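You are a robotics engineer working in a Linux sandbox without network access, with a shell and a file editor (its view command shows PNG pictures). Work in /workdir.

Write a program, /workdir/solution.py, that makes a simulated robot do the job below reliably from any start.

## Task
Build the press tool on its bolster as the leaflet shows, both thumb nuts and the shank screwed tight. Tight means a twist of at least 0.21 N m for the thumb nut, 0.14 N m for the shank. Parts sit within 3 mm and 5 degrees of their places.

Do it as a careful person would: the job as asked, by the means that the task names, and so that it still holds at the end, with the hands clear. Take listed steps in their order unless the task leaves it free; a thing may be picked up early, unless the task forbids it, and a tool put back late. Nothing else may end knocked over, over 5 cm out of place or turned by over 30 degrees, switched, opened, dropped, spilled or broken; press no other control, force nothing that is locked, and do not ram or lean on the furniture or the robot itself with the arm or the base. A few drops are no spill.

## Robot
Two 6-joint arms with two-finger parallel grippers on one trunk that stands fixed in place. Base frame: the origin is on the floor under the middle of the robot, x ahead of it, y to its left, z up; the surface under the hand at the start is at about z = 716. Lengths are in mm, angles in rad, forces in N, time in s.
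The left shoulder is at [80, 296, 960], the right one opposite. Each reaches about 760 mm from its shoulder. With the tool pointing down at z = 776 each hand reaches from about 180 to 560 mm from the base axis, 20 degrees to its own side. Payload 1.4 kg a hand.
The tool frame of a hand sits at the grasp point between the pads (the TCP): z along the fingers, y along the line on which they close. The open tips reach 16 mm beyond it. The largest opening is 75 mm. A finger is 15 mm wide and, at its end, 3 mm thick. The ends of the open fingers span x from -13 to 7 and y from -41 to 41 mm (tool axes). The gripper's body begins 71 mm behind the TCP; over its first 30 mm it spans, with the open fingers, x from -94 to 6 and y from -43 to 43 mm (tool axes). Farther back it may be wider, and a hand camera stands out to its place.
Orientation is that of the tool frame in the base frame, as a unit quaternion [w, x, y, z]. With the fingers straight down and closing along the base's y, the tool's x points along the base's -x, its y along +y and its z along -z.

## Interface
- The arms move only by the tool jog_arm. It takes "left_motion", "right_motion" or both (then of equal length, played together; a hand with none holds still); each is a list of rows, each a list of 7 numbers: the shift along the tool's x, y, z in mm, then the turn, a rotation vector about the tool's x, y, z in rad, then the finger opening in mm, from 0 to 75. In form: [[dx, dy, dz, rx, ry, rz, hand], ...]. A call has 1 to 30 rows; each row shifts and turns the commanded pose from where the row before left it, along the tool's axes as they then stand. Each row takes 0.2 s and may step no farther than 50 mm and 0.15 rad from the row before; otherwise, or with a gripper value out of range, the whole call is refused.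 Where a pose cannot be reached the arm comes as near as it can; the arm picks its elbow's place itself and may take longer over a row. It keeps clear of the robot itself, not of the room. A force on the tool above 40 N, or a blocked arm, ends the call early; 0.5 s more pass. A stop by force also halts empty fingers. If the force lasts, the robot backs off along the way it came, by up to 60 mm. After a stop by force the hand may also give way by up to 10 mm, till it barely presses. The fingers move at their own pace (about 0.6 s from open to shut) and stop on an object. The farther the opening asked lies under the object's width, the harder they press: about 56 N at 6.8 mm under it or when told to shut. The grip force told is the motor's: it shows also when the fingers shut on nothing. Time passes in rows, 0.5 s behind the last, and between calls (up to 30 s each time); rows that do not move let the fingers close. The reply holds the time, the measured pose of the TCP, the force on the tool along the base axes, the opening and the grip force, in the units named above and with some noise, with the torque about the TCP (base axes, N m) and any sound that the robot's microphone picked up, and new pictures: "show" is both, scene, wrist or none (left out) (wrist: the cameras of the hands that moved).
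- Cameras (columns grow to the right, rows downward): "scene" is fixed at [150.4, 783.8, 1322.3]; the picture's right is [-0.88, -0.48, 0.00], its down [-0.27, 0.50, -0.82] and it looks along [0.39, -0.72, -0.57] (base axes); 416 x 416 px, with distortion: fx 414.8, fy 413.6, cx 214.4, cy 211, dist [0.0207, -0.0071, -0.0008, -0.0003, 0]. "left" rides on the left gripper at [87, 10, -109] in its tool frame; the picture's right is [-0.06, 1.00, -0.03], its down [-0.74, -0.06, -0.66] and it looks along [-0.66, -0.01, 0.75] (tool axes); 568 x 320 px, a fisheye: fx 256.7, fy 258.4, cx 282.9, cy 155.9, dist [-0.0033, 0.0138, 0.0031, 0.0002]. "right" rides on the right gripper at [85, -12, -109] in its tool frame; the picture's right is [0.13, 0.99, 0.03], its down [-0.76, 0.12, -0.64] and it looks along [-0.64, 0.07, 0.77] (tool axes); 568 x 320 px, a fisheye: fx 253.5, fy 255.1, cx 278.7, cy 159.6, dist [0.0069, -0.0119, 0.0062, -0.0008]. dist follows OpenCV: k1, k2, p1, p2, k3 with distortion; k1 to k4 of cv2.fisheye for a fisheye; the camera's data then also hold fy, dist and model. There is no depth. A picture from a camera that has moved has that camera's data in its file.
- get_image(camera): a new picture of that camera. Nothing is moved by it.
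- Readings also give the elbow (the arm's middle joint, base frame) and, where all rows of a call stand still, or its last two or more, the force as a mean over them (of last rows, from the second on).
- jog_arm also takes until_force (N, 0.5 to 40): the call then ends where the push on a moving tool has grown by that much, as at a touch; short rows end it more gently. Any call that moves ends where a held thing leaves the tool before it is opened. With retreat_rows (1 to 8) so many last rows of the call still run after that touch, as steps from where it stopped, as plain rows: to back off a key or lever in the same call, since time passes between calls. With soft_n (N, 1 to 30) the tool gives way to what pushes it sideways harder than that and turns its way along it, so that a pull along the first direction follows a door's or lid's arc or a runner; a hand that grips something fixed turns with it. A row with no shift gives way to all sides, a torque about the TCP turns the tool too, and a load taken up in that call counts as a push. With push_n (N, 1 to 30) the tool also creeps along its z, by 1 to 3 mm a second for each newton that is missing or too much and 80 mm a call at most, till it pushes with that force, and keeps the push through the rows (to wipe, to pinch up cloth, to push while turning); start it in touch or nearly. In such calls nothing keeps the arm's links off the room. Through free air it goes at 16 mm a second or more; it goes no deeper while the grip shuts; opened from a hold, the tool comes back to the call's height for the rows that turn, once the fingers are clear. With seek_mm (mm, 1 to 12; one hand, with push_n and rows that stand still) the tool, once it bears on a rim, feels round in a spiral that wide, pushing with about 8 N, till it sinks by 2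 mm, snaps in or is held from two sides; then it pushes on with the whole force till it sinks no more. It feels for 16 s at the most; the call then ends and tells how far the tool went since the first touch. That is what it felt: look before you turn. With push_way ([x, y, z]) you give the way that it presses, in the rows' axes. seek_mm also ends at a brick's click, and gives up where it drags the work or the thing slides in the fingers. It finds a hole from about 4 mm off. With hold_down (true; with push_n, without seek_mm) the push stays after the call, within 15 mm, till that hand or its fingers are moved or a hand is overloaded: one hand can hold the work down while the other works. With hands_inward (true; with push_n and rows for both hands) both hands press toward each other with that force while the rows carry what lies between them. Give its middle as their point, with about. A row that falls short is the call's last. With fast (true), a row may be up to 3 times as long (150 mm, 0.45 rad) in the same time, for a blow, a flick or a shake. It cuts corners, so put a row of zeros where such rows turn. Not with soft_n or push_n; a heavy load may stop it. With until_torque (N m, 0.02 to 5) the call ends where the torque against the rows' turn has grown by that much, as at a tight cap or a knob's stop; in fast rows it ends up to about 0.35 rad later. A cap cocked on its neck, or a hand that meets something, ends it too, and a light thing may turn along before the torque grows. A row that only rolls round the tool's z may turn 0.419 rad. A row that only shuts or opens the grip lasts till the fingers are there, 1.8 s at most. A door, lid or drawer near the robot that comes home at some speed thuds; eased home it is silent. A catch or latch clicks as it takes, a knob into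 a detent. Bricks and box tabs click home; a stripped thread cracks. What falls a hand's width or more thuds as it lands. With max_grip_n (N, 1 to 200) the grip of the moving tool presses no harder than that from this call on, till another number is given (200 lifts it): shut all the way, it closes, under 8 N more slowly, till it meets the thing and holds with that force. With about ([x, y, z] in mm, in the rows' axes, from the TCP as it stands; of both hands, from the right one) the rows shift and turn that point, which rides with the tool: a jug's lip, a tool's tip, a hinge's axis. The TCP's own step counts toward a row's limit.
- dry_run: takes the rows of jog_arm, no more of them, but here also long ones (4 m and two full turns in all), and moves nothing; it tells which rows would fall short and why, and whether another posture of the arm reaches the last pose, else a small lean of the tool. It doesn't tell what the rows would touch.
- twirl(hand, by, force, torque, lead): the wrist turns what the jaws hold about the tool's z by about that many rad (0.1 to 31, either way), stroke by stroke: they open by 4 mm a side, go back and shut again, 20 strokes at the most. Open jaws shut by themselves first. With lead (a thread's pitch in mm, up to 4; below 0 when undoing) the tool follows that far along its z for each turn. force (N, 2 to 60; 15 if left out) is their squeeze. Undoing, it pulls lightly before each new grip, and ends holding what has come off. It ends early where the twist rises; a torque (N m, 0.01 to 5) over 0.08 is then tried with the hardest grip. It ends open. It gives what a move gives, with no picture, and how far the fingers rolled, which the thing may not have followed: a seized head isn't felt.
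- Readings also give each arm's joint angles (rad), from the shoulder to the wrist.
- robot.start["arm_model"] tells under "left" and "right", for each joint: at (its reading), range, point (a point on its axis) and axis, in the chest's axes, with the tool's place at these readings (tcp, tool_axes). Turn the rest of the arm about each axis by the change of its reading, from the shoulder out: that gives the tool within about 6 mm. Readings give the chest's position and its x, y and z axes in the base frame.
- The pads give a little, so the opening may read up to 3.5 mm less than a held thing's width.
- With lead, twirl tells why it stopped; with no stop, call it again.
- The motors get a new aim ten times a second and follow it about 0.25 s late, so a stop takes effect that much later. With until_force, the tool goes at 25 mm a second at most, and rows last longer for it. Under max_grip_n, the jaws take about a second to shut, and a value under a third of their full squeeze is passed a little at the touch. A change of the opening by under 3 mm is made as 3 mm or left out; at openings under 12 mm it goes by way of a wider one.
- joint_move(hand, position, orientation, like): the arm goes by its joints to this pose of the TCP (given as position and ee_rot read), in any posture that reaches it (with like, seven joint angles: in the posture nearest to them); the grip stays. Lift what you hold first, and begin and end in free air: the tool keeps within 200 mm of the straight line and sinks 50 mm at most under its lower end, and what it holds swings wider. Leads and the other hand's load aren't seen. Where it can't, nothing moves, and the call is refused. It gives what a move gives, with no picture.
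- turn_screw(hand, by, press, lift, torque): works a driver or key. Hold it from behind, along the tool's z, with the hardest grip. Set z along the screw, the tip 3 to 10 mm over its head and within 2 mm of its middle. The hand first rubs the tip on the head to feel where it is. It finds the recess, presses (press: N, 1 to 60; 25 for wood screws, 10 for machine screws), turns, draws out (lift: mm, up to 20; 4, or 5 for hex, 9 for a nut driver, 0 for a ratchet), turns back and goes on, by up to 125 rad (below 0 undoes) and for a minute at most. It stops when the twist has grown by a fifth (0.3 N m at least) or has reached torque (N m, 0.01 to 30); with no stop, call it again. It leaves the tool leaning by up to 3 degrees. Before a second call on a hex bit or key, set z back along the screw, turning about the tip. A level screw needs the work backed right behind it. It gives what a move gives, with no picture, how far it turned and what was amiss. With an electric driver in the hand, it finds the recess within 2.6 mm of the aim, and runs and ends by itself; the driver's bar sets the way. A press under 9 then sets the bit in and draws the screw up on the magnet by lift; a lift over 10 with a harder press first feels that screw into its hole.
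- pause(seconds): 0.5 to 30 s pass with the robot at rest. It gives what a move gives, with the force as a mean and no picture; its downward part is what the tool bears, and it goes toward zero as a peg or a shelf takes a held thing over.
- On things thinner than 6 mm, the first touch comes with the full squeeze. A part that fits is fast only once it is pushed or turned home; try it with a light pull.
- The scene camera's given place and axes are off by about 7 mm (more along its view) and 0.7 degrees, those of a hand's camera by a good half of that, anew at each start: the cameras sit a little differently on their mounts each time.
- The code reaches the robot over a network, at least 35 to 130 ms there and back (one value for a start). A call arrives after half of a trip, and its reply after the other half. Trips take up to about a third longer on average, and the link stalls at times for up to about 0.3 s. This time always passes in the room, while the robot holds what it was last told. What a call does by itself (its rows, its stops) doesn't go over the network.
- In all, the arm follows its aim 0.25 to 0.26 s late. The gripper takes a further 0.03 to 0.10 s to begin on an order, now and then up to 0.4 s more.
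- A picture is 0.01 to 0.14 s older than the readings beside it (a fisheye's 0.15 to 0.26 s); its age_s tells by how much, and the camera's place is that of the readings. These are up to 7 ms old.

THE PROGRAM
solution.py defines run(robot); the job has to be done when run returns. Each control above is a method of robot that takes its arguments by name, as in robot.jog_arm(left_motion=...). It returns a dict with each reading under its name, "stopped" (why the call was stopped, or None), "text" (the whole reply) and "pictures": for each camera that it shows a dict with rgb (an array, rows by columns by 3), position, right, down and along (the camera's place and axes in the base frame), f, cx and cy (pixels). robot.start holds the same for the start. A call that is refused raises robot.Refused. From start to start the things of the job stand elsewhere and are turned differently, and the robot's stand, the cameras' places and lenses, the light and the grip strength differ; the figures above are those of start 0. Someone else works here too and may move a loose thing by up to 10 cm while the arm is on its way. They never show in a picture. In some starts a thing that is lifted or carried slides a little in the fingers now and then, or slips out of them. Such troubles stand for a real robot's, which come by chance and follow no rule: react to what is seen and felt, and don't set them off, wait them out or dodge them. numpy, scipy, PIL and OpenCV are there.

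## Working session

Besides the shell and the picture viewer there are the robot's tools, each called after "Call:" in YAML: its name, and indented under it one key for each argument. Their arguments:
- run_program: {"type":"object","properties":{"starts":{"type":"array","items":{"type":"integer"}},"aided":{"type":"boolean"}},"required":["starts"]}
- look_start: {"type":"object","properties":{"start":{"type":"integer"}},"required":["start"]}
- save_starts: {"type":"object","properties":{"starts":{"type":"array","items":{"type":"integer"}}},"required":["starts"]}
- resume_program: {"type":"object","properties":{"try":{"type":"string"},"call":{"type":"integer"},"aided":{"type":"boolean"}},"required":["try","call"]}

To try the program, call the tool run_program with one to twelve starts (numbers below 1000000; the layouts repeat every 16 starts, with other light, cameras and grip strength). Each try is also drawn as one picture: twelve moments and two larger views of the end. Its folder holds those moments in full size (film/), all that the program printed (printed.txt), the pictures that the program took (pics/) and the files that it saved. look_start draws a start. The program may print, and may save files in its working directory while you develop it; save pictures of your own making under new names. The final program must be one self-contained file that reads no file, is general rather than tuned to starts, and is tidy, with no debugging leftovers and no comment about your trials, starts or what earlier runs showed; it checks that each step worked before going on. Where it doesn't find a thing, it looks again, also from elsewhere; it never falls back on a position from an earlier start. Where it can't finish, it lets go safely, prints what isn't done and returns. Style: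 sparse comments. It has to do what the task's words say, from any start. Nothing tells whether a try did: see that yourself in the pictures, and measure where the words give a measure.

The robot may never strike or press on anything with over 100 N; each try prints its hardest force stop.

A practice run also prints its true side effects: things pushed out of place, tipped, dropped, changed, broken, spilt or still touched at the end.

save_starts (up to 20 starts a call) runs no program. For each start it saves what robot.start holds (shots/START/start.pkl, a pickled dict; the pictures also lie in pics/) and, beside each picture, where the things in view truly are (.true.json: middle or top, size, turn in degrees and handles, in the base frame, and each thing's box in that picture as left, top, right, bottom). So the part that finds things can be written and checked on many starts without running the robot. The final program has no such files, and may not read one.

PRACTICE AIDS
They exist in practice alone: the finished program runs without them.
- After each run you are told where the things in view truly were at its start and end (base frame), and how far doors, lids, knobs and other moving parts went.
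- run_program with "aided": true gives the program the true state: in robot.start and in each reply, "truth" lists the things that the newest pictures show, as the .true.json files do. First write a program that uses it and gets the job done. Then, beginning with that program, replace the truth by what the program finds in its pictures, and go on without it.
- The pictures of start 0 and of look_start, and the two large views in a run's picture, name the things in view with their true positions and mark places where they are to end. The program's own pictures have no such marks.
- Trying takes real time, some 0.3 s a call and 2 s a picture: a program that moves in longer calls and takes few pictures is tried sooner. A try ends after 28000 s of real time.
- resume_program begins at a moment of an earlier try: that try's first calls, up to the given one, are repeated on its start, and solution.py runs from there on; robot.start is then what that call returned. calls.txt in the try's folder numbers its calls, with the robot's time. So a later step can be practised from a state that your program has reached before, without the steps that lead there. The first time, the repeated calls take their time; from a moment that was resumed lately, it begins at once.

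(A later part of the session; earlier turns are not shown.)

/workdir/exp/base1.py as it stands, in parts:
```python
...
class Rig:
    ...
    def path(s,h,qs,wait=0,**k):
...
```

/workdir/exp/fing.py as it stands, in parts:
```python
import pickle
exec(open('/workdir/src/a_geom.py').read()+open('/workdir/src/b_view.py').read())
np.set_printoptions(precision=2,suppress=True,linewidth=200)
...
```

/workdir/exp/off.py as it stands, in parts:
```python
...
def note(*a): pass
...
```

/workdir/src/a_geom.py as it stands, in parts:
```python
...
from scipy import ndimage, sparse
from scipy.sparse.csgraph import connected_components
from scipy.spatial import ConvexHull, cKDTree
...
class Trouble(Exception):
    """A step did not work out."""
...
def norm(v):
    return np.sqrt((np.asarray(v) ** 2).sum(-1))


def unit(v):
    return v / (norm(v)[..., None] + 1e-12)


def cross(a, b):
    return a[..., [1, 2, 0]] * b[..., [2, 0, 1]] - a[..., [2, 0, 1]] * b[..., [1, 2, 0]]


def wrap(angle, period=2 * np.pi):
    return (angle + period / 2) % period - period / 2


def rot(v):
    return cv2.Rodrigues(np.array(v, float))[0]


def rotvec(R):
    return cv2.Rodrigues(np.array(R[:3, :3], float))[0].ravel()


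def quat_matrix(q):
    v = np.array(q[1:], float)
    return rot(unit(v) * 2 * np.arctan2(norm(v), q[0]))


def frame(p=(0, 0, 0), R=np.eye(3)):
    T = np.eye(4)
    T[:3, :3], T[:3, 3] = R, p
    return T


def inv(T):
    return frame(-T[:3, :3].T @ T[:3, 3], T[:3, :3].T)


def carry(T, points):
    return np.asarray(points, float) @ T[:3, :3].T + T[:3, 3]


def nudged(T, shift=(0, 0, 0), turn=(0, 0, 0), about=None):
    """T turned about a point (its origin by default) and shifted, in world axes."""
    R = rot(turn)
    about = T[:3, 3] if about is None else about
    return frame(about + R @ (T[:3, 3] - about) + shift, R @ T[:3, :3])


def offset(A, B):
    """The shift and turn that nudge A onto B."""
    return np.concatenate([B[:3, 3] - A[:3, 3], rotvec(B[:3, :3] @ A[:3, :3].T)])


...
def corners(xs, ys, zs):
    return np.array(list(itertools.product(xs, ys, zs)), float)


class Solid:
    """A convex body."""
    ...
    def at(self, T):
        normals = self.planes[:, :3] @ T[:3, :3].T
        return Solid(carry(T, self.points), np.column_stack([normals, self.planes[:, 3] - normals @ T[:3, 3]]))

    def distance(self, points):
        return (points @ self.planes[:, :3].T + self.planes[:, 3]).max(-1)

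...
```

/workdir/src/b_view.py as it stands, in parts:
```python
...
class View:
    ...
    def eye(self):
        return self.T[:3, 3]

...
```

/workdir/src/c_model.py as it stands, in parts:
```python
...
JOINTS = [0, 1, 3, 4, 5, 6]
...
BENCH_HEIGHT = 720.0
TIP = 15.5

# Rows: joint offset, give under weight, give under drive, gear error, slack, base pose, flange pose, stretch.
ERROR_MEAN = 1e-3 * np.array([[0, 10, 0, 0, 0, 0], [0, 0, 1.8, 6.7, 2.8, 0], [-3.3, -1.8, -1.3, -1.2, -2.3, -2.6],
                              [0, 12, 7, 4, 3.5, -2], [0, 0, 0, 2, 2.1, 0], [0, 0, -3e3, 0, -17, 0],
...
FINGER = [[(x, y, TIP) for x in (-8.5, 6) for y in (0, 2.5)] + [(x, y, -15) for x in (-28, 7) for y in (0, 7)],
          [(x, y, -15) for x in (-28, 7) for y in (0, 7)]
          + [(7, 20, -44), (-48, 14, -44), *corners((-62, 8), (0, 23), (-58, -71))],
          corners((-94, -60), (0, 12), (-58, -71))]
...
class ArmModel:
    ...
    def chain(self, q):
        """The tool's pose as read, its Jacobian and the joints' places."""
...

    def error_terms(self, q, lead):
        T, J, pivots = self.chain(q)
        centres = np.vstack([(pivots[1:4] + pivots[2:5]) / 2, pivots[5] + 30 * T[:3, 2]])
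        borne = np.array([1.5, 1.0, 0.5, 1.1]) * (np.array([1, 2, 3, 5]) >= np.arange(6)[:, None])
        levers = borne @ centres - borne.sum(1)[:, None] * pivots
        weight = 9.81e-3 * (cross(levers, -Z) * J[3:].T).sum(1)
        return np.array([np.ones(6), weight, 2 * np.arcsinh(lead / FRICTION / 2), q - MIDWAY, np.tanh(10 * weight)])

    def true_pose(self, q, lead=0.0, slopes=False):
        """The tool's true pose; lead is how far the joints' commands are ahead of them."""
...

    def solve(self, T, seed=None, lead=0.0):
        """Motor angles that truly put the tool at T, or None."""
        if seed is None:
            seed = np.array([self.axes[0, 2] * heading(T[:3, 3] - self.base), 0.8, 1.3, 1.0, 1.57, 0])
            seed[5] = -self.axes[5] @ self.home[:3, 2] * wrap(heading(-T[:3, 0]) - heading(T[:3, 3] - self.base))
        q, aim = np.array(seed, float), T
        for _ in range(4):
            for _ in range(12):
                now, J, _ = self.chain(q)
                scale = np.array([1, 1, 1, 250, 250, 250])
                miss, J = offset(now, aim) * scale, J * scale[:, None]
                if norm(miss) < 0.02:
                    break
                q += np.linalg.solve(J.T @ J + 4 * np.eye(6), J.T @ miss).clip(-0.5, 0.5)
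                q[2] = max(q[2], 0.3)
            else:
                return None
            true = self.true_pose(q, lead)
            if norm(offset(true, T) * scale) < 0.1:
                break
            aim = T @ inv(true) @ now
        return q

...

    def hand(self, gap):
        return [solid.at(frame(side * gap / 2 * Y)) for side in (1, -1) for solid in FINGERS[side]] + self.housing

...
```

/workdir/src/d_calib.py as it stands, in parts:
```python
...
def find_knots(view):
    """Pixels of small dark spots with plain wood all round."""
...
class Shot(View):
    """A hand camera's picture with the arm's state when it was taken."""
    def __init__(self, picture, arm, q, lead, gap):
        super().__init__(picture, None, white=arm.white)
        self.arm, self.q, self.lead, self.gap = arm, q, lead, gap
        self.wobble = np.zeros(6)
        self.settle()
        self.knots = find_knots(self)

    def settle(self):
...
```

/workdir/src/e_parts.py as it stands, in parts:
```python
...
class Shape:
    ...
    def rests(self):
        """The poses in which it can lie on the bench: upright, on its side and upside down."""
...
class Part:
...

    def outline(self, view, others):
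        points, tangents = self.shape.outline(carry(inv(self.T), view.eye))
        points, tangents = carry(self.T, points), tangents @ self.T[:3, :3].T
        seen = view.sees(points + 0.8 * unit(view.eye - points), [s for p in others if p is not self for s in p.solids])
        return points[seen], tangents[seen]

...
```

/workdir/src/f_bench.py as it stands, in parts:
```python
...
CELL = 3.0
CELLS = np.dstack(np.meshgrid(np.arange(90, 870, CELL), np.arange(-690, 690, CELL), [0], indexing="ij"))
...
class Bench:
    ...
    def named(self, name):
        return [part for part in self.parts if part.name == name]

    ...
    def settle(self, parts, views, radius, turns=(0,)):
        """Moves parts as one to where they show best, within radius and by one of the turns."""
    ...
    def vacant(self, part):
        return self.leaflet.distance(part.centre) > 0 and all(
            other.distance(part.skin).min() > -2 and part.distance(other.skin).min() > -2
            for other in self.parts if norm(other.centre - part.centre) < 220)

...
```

```bash
cd /workdir && python - <<'E'
import re
p='src/c_model.py';s=open(p).read()
a=s.index('    def solve(self');b=s.index('    def hand(self')
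s=s[:a]+'''    def postures(self, T):
        """Rough joint angles for any number of tool poses, in closed form."""
        T = nudged(np.eye(4), -self.error[5, :3], -self.error[5, 3:], self.pivots[0]) @ T
        wrist = T[..., :3, :3] @ (WRIST - self.error[6, :3]) + T[..., :3, 3] - self.base
        out, way = unit(wrist * [1, 1, 0]), self.axes[0, 2]
        across = np.einsum("...i,...ij->j...", cross(Z, out), T[..., :3, :3])
        pitch = np.arctan2((out * T[..., :3, 2]).sum(-1), T[..., 2, 2]) % (2 * np.pi)
        span = (wrist[..., 2] - self.pivots[1, 2] + 1j * (norm(wrist[..., :2]) - SHOULDER_OFFSET)
                - WRIST_LINK * np.exp(1j * pitch))
        bend = np.arccos(((abs(span) ** 2 - UPPER_ARM ** 2 - FOREARM ** 2) / (2 * UPPER_ARM * FOREARM)).clip(-1, 1))
        shoulder, elbow = np.angle(span / (UPPER_ARM + FOREARM * np.exp(1j * bend))), bend + STRAIGHT_ELBOW
        return np.stack([way * np.arctan2(out[..., 1], out[..., 0]), shoulder, elbow, pitch - shoulder - elbow,
                         np.arccos(way * across[2].clip(-1, 1)), way * np.arctan2(*across[:2])], -1) - self.error[0]

    def solve(self, T, lead=0.0):
        """Motor angles that truly put the tool at T."""
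        q, scale = self.postures(T), np.array([1, 1, 1, 250, 250, 250])
        for _ in range(15):
            q[2] = max(q[2], STRAIGHT_ELBOW + 0.1)
            miss, J = offset(self.true_pose(q, lead), T) * scale, self.chain(q)[1] * scale[:, None]
            if norm(miss) < 0.05:
                return q
            q += np.linalg.solve(J.T @ J + 4 * np.eye(6), J.T @ miss).clip(-0.3, 0.3)
        raise Trouble(f"the {self.side} arm cannot reach that far")

    def leeway(self, q):
        """How far the nearest joint is from its limit, or the elbow from nearly straight."""
        return np.minimum(np.minimum(q - self.limits[0], self.limits[1] - q).min(-1), q[..., 2] - STRAIGHT_ELBOW - 0.22)

'''+s[b:]
s=s.replace('''TIP = 15.5
''','''TIP = 15.5
WRIST = np.array([-44, 0, -166.3])
SHOULDER_OFFSET, UPPER_ARM, FOREARM, WRIST_LINK, STRAIGHT_ELBOW = 20.0, 264.0, 252.2, 74.0, 0.24
''')
s=s.replace('''    def error_terms(self, q, lead):
        T, J, pivots = self.chain(q)''','''    def weight(self, q):
        """The torque that the arm's own weight puts on each joint, in N m."""
        T, J, pivots = self.chain(q)''').replace('''        weight = 9.81e-3 * (cross(levers, -Z) * J[3:].T).sum(1)
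''','''        return 9.81e-3 * (cross(levers, -Z) * J[3:].T).sum(1)

    def error_terms(self, q, lead):
        weight = self.weight(q)
''')
open(p,'w').write(s)

p='src/d_calib.py';s=open(p).read()
s=s.replace('''        self.wobble = np.zeros(6)
        self.settle()
        self.knots = find_knots(self)
''','''        self.wobble = arm.bias.copy()
        self.settle()

    @cached_property
    def knots(self):
        return find_knots(self)
''')
open(p,'w').write(s)
E
cat > src/g_arm.py <<'E'
# ---------------------------------------------------------------- moving an arm

STIFFNESS = np.array([80, 80, 80, 10, 10, 10]) * 1e3  # N mm / rad
ROW_SHIFT, ROW_TURN = 40.0, 0.13
APPROACH = np.array([1, 1, 1, -1, 1, 1])  # the way in which each joint comes to rest
RUN_UP = 0.013
SCATTER = np.array([1.2, 2.5, 4.5, 2.2, 1.5, 2.0]) * 1e-3

# A joint's lead by: friction, friction under weight, weight, load, and local errors forward and back.
LEAD_MEAN = np.array([[5, 8.5, 7.5, 13, 12.5, 13], [1.7] * 6, [0, -0.6, -0.5, -3, -3, 0], [1] * 6, [0] * 6, [0] * 6]).T
LEAD_SPREAD = np.array([[2.5] * 6, [0.3] * 6, [0.3, 0.3, 0.4, 3, 3, 1], [0.3] * 6, *[[1, 3, 3, 2, 1.5, 1.5]] * 2]).T


def tool_axes(yaw, tilt=0.0, side=0.0):
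    """Fingers down with the camera opposite yaw; tilt leans the fingertips toward yaw."""
    return rot(yaw * Z) @ rot(-tilt * Y) @ rot(side * X) @ np.diag([-1.0, 1, -1])


class Arm(ArmModel):
    """Drives an arm by its joints, commanding each ahead of its goal by its friction and load."""

    def __init__(self, robot, side):
        super().__init__(side, robot.start)
        self.robot, self.sign = robot, 1 if side == "left" else -1
        self.command, self.synced = self.zero.copy(), True
        self.way = np.zeros(6)
        self.habit, self.habit_cov = LEAD_MEAN.copy(), LEAD_SPREAD[..., None] ** 2 * np.eye(6)
        self.held, self.grasp, self.load = None, np.eye(4), 0.0
        self.read(robot.start)
        self.opening = min(self.gap, 75)

    def read(self, reply):
        q = np.array(reply[self.side + "_joint angles"])[JOINTS]
        self.told = {"position": reply[self.side + "_position"], "orientation": reply[self.side + "_ee_rot"]}
        told = frame(self.told["position"] - BENCH_HEIGHT * Z, quat_matrix(self.told["orientation"]))
        T, J, _ = self.chain(q)
        scale = np.array([10, 10, 10, 1e3, 1e3, 1e3])
        J = J * scale[:, None]
        self.q = q + np.linalg.solve(J.T @ J + 1e6 * np.eye(6), J.T @ (offset(T, told) * scale))
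        self.gap = reply[self.side + "_finger_gap"]

    @property
    def pose(self):
        return self.true_pose(self.q, self.command - self.q)

    def rates(self):
        """How the held part, or else the tool, moves with each joint."""
        T, J, _ = self.chain(self.q)
        return np.vstack([J[:3] + cross(J[3:].T, T[:3, :3] @ self.grasp[:3, 3]).T, J[3:]])

    def rows_to(self, command):
        step = offset(self.chain(self.command)[0], self.chain(command)[0])
        for count in itertools.count(2 + int(max(norm(step[:3]) / ROW_SHIFT, norm(step[3:]) / ROW_TURN))):
            poses = [self.chain(q)[0] for q in np.linspace(self.command, command, count)]
            steps = np.array([[*D[:3, 3], *rotvec(D)] for D in (inv(a) @ b for a, b in zip(poses, poses[1:]))])
            if norm(steps[:, :3]).max() < 49 and norm(steps[:, 3:]).max() < 0.148:
                self.command = command
                return steps.tolist()

    def send(self, commands, rest=0, **options):
        low = np.maximum(self.limits[0] + 0.01, [-9, -9, STRAIGHT_ELBOW + 0.12, -9, -9, -9])
        steps = [step for command in commands for step in self.rows_to(command.clip(low, self.limits[1] - 0.01))]
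        rows = [step + [float(self.opening)] for step in steps + [[0.0] * 6] * rest]
        for k in range(0, len(rows), 30):
            reply = self.robot.jog_arm(**{self.side + "_motion": rows[k:k + 30]}, **options)
            self.read(reply)
            if reply["stopped"]:
                self.command, self.synced = self.q.copy(), False
                raise Trouble(f"the {self.side} arm was stopped: {reply['stopped']}")

    def sync(self):
        """Makes the robot's commanded pose known again after a stop. Needs free air."""
        if not self.synced:
            command = self.q
            try:
                self.read(self.robot.joint_move(hand=self.side, **self.told))
                self.command, self.synced = command, True
            except self.robot.Refused:
                pass

    def lead_terms(self, q, way):
        weight, load = self.weight(q), 1e3 * self.load * self.chain(q)[1][2] / STIFFNESS
        return 1e-3 * np.array([way, way * abs(weight), weight, load, (1 + way) / 2, (1 - way) / 2]).T

    def lead(self, q, way):
        """How far ahead to command joints that go this way (-1 to 1)."""
        return (self.habit * self.lead_terms(q, way)).sum(1)

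    def learn(self, joints, goal):
        """Kalman update of the leads from how far the joints came to rest from their goal."""
        terms = self.lead_terms(goal, APPROACH) * joints[:, None]
        spread = np.einsum("jab,jb->ja", self.habit_cov, terms)
        gain = spread / ((spread * terms).sum(1) + SCATTER ** 2)[:, None]
        self.habit += gain * (goal - self.q).clip(-5 * SCATTER, 5 * SCATTER)[:, None]
        self.habit_cov -= gain[:, :, None] * spread[:, None]
        self.habit_cov[:, 4:, 4:] += 0.03 * LEAD_SPREAD[:, 4:, None] ** 2 * np.eye(2)

    def follow(self, path, rest=0):
        commands = []
        for a, b in zip([self.q, *path], path):
            self.way = np.clip(self.way + (b - a) / 0.002, -1, 1)
            commands.append(b + self.lead(b, self.way))
        if norm(path[-1] - self.q) > 0.3:
            self.habit[:, 4:] = self.habit_cov[:, 4:] = self.habit_cov[:, :, 4:] = 0
            self.habit_cov[:, 4:, 4:] = LEAD_SPREAD[:, 4:, None] ** 2 * np.eye(2)
        self.send(commands, rest)

    def line(self, A, B, step):
        """Joint angles along the straight way from pose A to pose B."""
        move = offset(A, B)
        shares = np.linspace(0, 1, int(max(norm(move[:3]), 150 * norm(move[3:])) / step) + 2)[1:]
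        return [self.solve(nudged(A, t * move[:3], t * move[3:])) for t in shares]

    def ease(self):
        self.send([self.q + self.lead(self.q, 0 * self.way)])

    def trim(self, need):
        """Turns some joints by small angles, each with a run-up so that it slides to its goal."""
        moving, goal = need != 0, self.q + need
        idle = self.way * [0.5, 0.2, 0, 0.3, 0.4, 0.4]
        back = APPROACH * np.minimum(APPROACH * need - RUN_UP, 0) * moving
        start = self.q + back
        commands = [start + self.lead(start, np.where(back, -APPROACH, idle))] * 2 * int(back.any())
        lead = self.lead(goal, np.where(moving, APPROACH, idle))
        commands += [0.3 * start + 0.7 * goal + lead] + [goal + lead] * 3
        self.way = np.where(moving, APPROACH, self.way)
        self.send(commands + [goal + self.lead(goal, self.way * [0.5, 0.2, 0, 0.3, 0.4, 0.4])])
        self.learn(moving, goal)
        note("    trim", (need * 1e3).round(), "left", ((goal - self.q) * 1e3).round())

    def reach(self, T, within, above=0.0, tries=6, turn=0.015):
        """Brings the tool to T, judged at the held part's foot; with above, to where a dip ends at T."""
        for attempt in range(tries + 1):
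            rates, weigh = self.rates(), np.diag(1 / np.array([*within, 0.018, 0.018, turn]))
            miss = offset(self.pose @ self.grasp, T @ self.grasp) + above * rates[:, 1] / rates[2, 1]
            if above:
                weigh[:2, 2] = -weigh[:2, :2] @ rates[:2, 1] / rates[2, 1]
            miss, rates = weigh @ miss, weigh @ rates
            note("    reach", attempt, miss[:3] * within, miss[3:], norm(miss))
            if norm(miss) < 1.25 or attempt == tries:
                return norm(miss)
            choices = []
            for joints in np.array(list(itertools.product((0, 1), repeat=6)))[1:]:
                need = np.linalg.solve((rates * joints).T @ (rates * joints) + 50 * np.eye(6), (rates * joints).T @ miss)
                choices.append((norm(miss - rates @ need) ** 2 + ((rates * joints * SCATTER) ** 2).sum(), need * joints))
            self.trim(min(choices, key=lambda choice: choice[0])[1].clip(-0.12, 0.12))

    def dip(self, depth, force):
        """Lowers the tool by the shoulder alone, whose path friction cannot bend, and then presses."""
        rates, held = self.rates(), self.command.copy()
        shoulder = np.eye(6)[1]
        held[1] = (self.q + self.lead(self.q, APPROACH))[1]
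        commands = [held - shoulder * d / rates[2, 1] for d in np.linspace(2, depth + 2, 2 + int(depth / 4))]
        self.send(commands + [commands[-1] - share * force * rates[2] / STIFFNESS for share in (0, 0.6, 1)])

    def grip(self, opening, force=200):
        self.opening = min(opening, 75)
        self.send([], 1 if force == 200 else 4, max_grip_n=force)

    def picture(self):
        return self.robot.get_image(camera=self.side)["pictures"][self.side]

    def shoot(self):
        return Shot(self.picture(), self, self.q, self.command - self.q, self.gap)


E
cat > src/h_plan.py <<'E'
# ---------------------------------------------------------------- planning

PAD = np.array([-1.5, 0, TIP - 7])
TRUNK = Solid(corners((-200, 125), (-380, 380), (-100, 400)))
PARKING = np.array([200, 500, 230])
PITCHES = np.radians(np.arange(-174, 181, 6))
GRASP_AXES = np.array([[tool_axes(turn, pitch) for turn in np.arange(24) * np.pi / 12] for pitch in PITCHES])
FLIP = rot(np.pi * Y)


def clearance(bench, arm, T, gap, part=None, pose=None):
    """How far the hand at T stays from the parts, the leaflet, the trunk and the other hand.

    The fingers may go down to the bench and onto the given part, which is taken to be at pose.
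    """
    near = [p.skin for p in bench.parts if p is not part and norm(p.centre - T[:3, 3]) < 330]
    points = carry(inv(T), np.vstack(near + [-1e3 * Z]))
    own = points[:0] if part is None else carry(inv(T) @ pose, part.shape.skin)
    room = np.inf
    for k, solid in enumerate(arm.hand(gap) + arm.camera):
        spare = 0 if k in (0, 3) else 3
        close = points if k in (0, 1, 3, 4) else np.vstack([points, own])
        close = close[norm(close - solid.centre) < solid.radius + 30]
        outer = carry(T, solid.points)
        room = min(room, solid.distance(close).min(initial=30) - spare, outer[:, 2].min() - spare if spare else 30,
                   bench.leaflet.distance(outer).min() - 3, TRUNK.distance(outer).min(),
                   norm(outer[:, :2] - PARKING[:2] * [1, -arm.sign]).min() - 150)
    return room


def raised(arm, q, height):
    """Joint angles with the tool lifted to a height, and drawn in if it has to be."""
    T = arm.true_pose(q)
    inward = unit((arm.base - T[:3, 3]) * [1, 1, 0])
    for back in range(0, 150, 5):
        up = q + arm.postures(nudged(T, max(0, height - T[2, 3]) * Z + back * inward)) - arm.postures(T)
        if up[2] > min(q[2], 0.6) - 0.01:
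            break
    return up.clip(arm.limits[0] + 0.04, arm.limits[1] - 0.04)


def route(bench, arm, goal):
    """The lowest free way to the goal's joint angles: up, across and down."""
    levels = arm.pose[2, 3], arm.true_pose(goal)[2, 3]
    best = -np.inf, None
    for level in max(levels) + np.array([0, 20, 40, 60, 85, 110, 150, 190]):
        ends, room = (raised(arm, arm.q, level), raised(arm, goal, level)), np.inf
        for q in np.linspace(*ends, int(abs((ends[1] - ends[0]) * [30, 20, 20, 12, 12, 8]).max()) + 2):
            T = arm.true_pose(q)
            room = min(room, carry(T, TIP * Z)[2],
                       clearance(bench, arm, T, max(arm.gap, arm.opening), arm.held, T @ arm.grasp))
            if arm.held:
                held = arm.held.at(T @ arm.grasp)
                room = min(room, held.skin[:, 2].min(), bench.leaflet.distance(held.skin).min(),
                           *(held.gap_to(p) for p in bench.parts if p is not arm.held))
            if room < best[0]:
                break
        else:
            best = room, level
        if room > 16:
            break
    note("  route", best[1] - max(levels), best[0])
    if best[0] < 3:
        raise Trouble("there is no free way")
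    up, down = ([raised(arm, q, z) for z in np.linspace(low, best[1], int((best[1] - low) / 25 + 1.9))]
                for q, low in zip((arm.q, goal), levels))
    return up[1:] + up[1:][-1:] + down[1:][-1:] + down[::-1]


class Seat:
    """A pose for a part, on the bench or on a body of other parts.

    mouths are the heights above it at which the part has to find an opening;
    from the height slack it slides home by itself; force is the most that it is pushed with.
    """

    def __init__(self, pose, body=(), mouths=(), slack=0.0, force=4.0, cost=0.0):
        self.pose, self.body, self.mouths, self.slack, self.force, self.cost = pose, body, mouths, slack, force, cost

    @property
    def T(self):
        return self.body[0].T @ self.pose if self.body else self.pose


def grasps(shape, T):
    """Tool poses for a part at T, by the hand's pitch against the part and its turn about the part's axis."""
    bottom, top = shape.rounds[0, 3:] if shape.round else shape.blocks[0, 2:]
    axes = GRASP_AXES if shape.round and abs(T[2, 2]) > 0.8 else GRASP_AXES[:, ::12]
    tips = np.einsum("ptij,kj->ptki", axes, np.array(FINGER[0][:4]) - PAD)
    end = np.where(np.cos(PITCHES) > -0.01, 1, -1)[:, None]
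    depth = np.minimum(min(0.42 * (top - bottom), 30), top - bottom - 1.5 + (end[..., None] * tips[..., 2]).min(-1))
    spots = carry(T, (np.where(end > 0, top, bottom) - end * depth)[..., None] * Z)
    spots[..., 2] = np.maximum(spots[..., 2], 1.3 - (tips @ T[2, :3]).min(-1))
    poses = np.tile(np.eye(4), (*axes.shape[:2], 1, 1))
    poses[..., :3, :3] = T[:3, :3] @ axes
    poses[..., :3, 3] = spots - poses[..., :3, :3] @ PAD
    return poses


class Station:
    """What it costs each arm to hold a part at a seat, for each pitch of the hand against the part."""

    def __init__(self, bench, arms, part, seat):
        self.bench, self.arms, self.part, self.seat = bench, arms, part, seat
        self.poses = grasps(part.shape, seat.T)
        tilt = np.arccos(-self.poses[..., 2, 2].clip(-1, 1))
        costs = []
        for arm in arms:
            q = arm.postures(self.poses)
            lifted = arm.postures(frame(max(28, 14 + max(seat.mouths, default=0)) * Z) @ self.poses)
            leeway = np.minimum(arm.leeway(q), arm.leeway(lifted))
            cost = (0.5 * tilt + tilt ** 2 + 3 * (0.3 - leeway).clip(0) + 1.5 * (1.25 - q[..., 2]).clip(0)
                    + 0.05 * abs(q[..., 5]) + 0.5 * (-self.poses[..., 2, 0]).clip(None, 0) ** 2)
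            low = (self.poses[..., 2, :3] @ np.vstack([s.points for s in arm.housing + arm.camera]).T).min(-1)
            costs.append(np.where((leeway > 0.06) & (low + self.poses[..., 2, 3] > 4), cost + seat.cost, np.inf))
        self.by_turn = np.array(costs)
        self.costs = self.by_turn.min(-1)
        self.checked = {}

    def check(self, k, pitch):
        """Settles the cost for one arm and pitch, with the room that the hand has."""
        best, choice = np.inf, None
        for turn in np.argsort(self.by_turn[k, pitch]):
            for spare, lift in itertools.product((16, 9), {0, self.seat.slack}):
                cost = self.by_turn[k, pitch, turn] + 0.3 * (spare < 16) + 0.6 * (lift > 0)
                if cost < best:
                    up, opening = frame(lift * Z), self.part.shape.width + spare
                    room = clearance(self.bench, self.arms[k], up @ self.poses[pitch, turn], opening, self.part,
                                     up @ self.seat.T)
                    cost += 0.12 * max(0, 8 - room) if room > 1 else np.inf
                    if cost < best:
                        best, choice = cost, (inv(self.seat.T) @ self.poses[pitch, turn], opening, lift)
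        self.costs[k, pitch], self.checked[k, pitch] = best, choice


Stop = namedtuple("Stop", "arm seat tool opening lift")


def cheapest_way(stations, sources, limit):
    """The first two stops on the best way from one of the first stations to the last, or None."""
    while True:
        costs = np.array([station.costs.ravel() for station in stations])
        legs = costs[:, None] + costs + 2.0
        total, before, _ = dijkstra(legs.min(-1), indices=range(sources), min_only=True, return_predecessors=True)
        if total[-1] > limit:
            return None
        way = [len(stations) - 1]
        while way[0] >= sources:
            way.insert(0, before[way[0]])
        uses = [(stations[n], divmod(legs[a, b].argmin(), len(PITCHES))) for a, b in zip(way, way[1:]) for n in (a, b)]
        if all(use in station.checked for station, use in uses):
            note("  way", total[-1], [(s.seat.T[:3, 3].round(), u[0], round(np.degrees(PITCHES[u[1]])), round(s.costs[u], 2)) for s, u in uses])
            return [Stop(station.arms[use[0]], station.seat, *station.checked[use]) for station, use in uses[:2]]
        for station, use in uses:
            if use not in station.checked:
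                station.check(*use)


def relays(bench, part):
    """Seats where a part can wait for another grip: free patches of bench, and its hole in the rack."""
    taken = (bench.margin < 45) | (bench.leaflet.distance(CELLS) < 40) | (CELLS[..., 0] < 190)
    for solid in (solid for other in bench.parts if other is not part for solid in other.solids):
        hull = cv2.convexHull(((solid.points - CELLS[0, 0]) / CELL)[:, [1, 0]].round().astype(np.int32))
        taken = cv2.fillConvexPoly(taken.astype(np.uint8), hull, 1) > 0
    free = (ndimage.distance_transform_edt(~taken) * CELL).clip(0, 45)
    shape, seats = part.shape, []
    for rest in shape.rests[:1 + (shape.round and part.T[2, 2] < 0.8)]:
        on_end = shape.round and rest[2, 2] > 0.8
        wobbly = on_end and shape.height > 3 * shape.rounds[:, 2].min()
        for yaw in np.arange(0, 0.1 if on_end else np.pi * (1 + shape.round), np.pi / 6):
            T = frame(R=rot(yaw * Z)) @ rest
            footprint = np.zeros((71, 71), np.uint8)
            footprint[tuple((carry(T, shape.skin)[:, :2] / CELL + 35).round().astype(int).T)] = 1
            room = cv2.erode(free.astype(np.float32), footprint)
            for y in (-260, -110, 0, 110, 260):
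                cell = np.unravel_index(np.argmax(room - 0.15 * norm(CELLS - [330, y, 0]) - 99 * (room < 14)), room.shape)
                if room[cell] >= 14:
                    seats.append(Seat(frame(CELLS[cell]) @ T, cost=1.5 * wobbly + 0.01 * (45 - room[cell])))
    for rack in bench.named("rack") * shape.round:
        for x, y, diameter, floor, top in rack.shape.bores:
            *_, width, _, length = shape.rounds[-1]
            depth = min(length, top - floor)
            seat = Seat(frame([x, y, top - depth]), [rack], [depth])
            if 1 < diameter - width < 3 and all(norm((p.centre - seat.T[:3, 3])[:2]) > 15 for p in bench.parts):
                seats.append(seat)
    return seats


def plan(bench, arms, part, goal):
    """Where to take the part, and where to put it next, on its way to the goal."""
    station = partial(Station, bench, arms, part)
    poses = [part.T]
    if len(part.solids) == 1 and part.T[2, 2] < 0.8:
        poses.append(part.T @ frame(part.shape.height * Z, FLIP))
    sources = [station(Seat(T)) for T in poses]
    for k, arm in enumerate(arms):
        if arm.held is part:
            use = k, abs(wrap(PITCHES - np.arctan2(-arm.grasp[0, 2], -arm.grasp[2, 2]))).argmin()
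            sources = sources[:1]
            sources[0].costs[:] = np.inf
            sources[0].costs[use], sources[0].checked[use] = 0.0, (None, 0, 0)
    last = station(goal)
    stops = (cheapest_way(sources + [last], len(sources), 6.0)
             or cheapest_way(sources + [station(seat) for seat in relays(bench, part)] + [last], len(sources), 40.0))
    if not stops:
        raise Trouble(f"no hand can bring the {part.name} to its place")
    return stops


E
python - <<'E'
p='/workdir/src/a_geom.py';s=open(p).read()
s=s.replace('import connected_components','import connected_components, dijkstra');open(p,'w').write(s)
p='/workdir/src/e_parts.py';s=open(p).read()
s=s.replace('''    def outline(self, view, others):''','''    def gap_to(self, other):
        if norm(self.centre - other.centre) > 240:
            return np.inf
        return min(self.distance(other.skin).min(), other.distance(self.skin).min())

    def outline(self, view, others):''');open(p,'w').write(s)
p='/workdir/src/f_bench.py';s=open(p).read()
s=s.replace('''        return self.leaflet.distance(part.centre) > 0 and all(
            other.distance(part.skin).min() > -2 and part.distance(other.skin).min() > -2
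            for other in self.parts if norm(other.centre - part.centre) < 220)''','''        return self.leaflet.distance(part.centre) > 0 and all(part.gap_to(other) > -2 for other in self.parts)''');open(p,'w').write(s)
E
```

```text
(no output)
```

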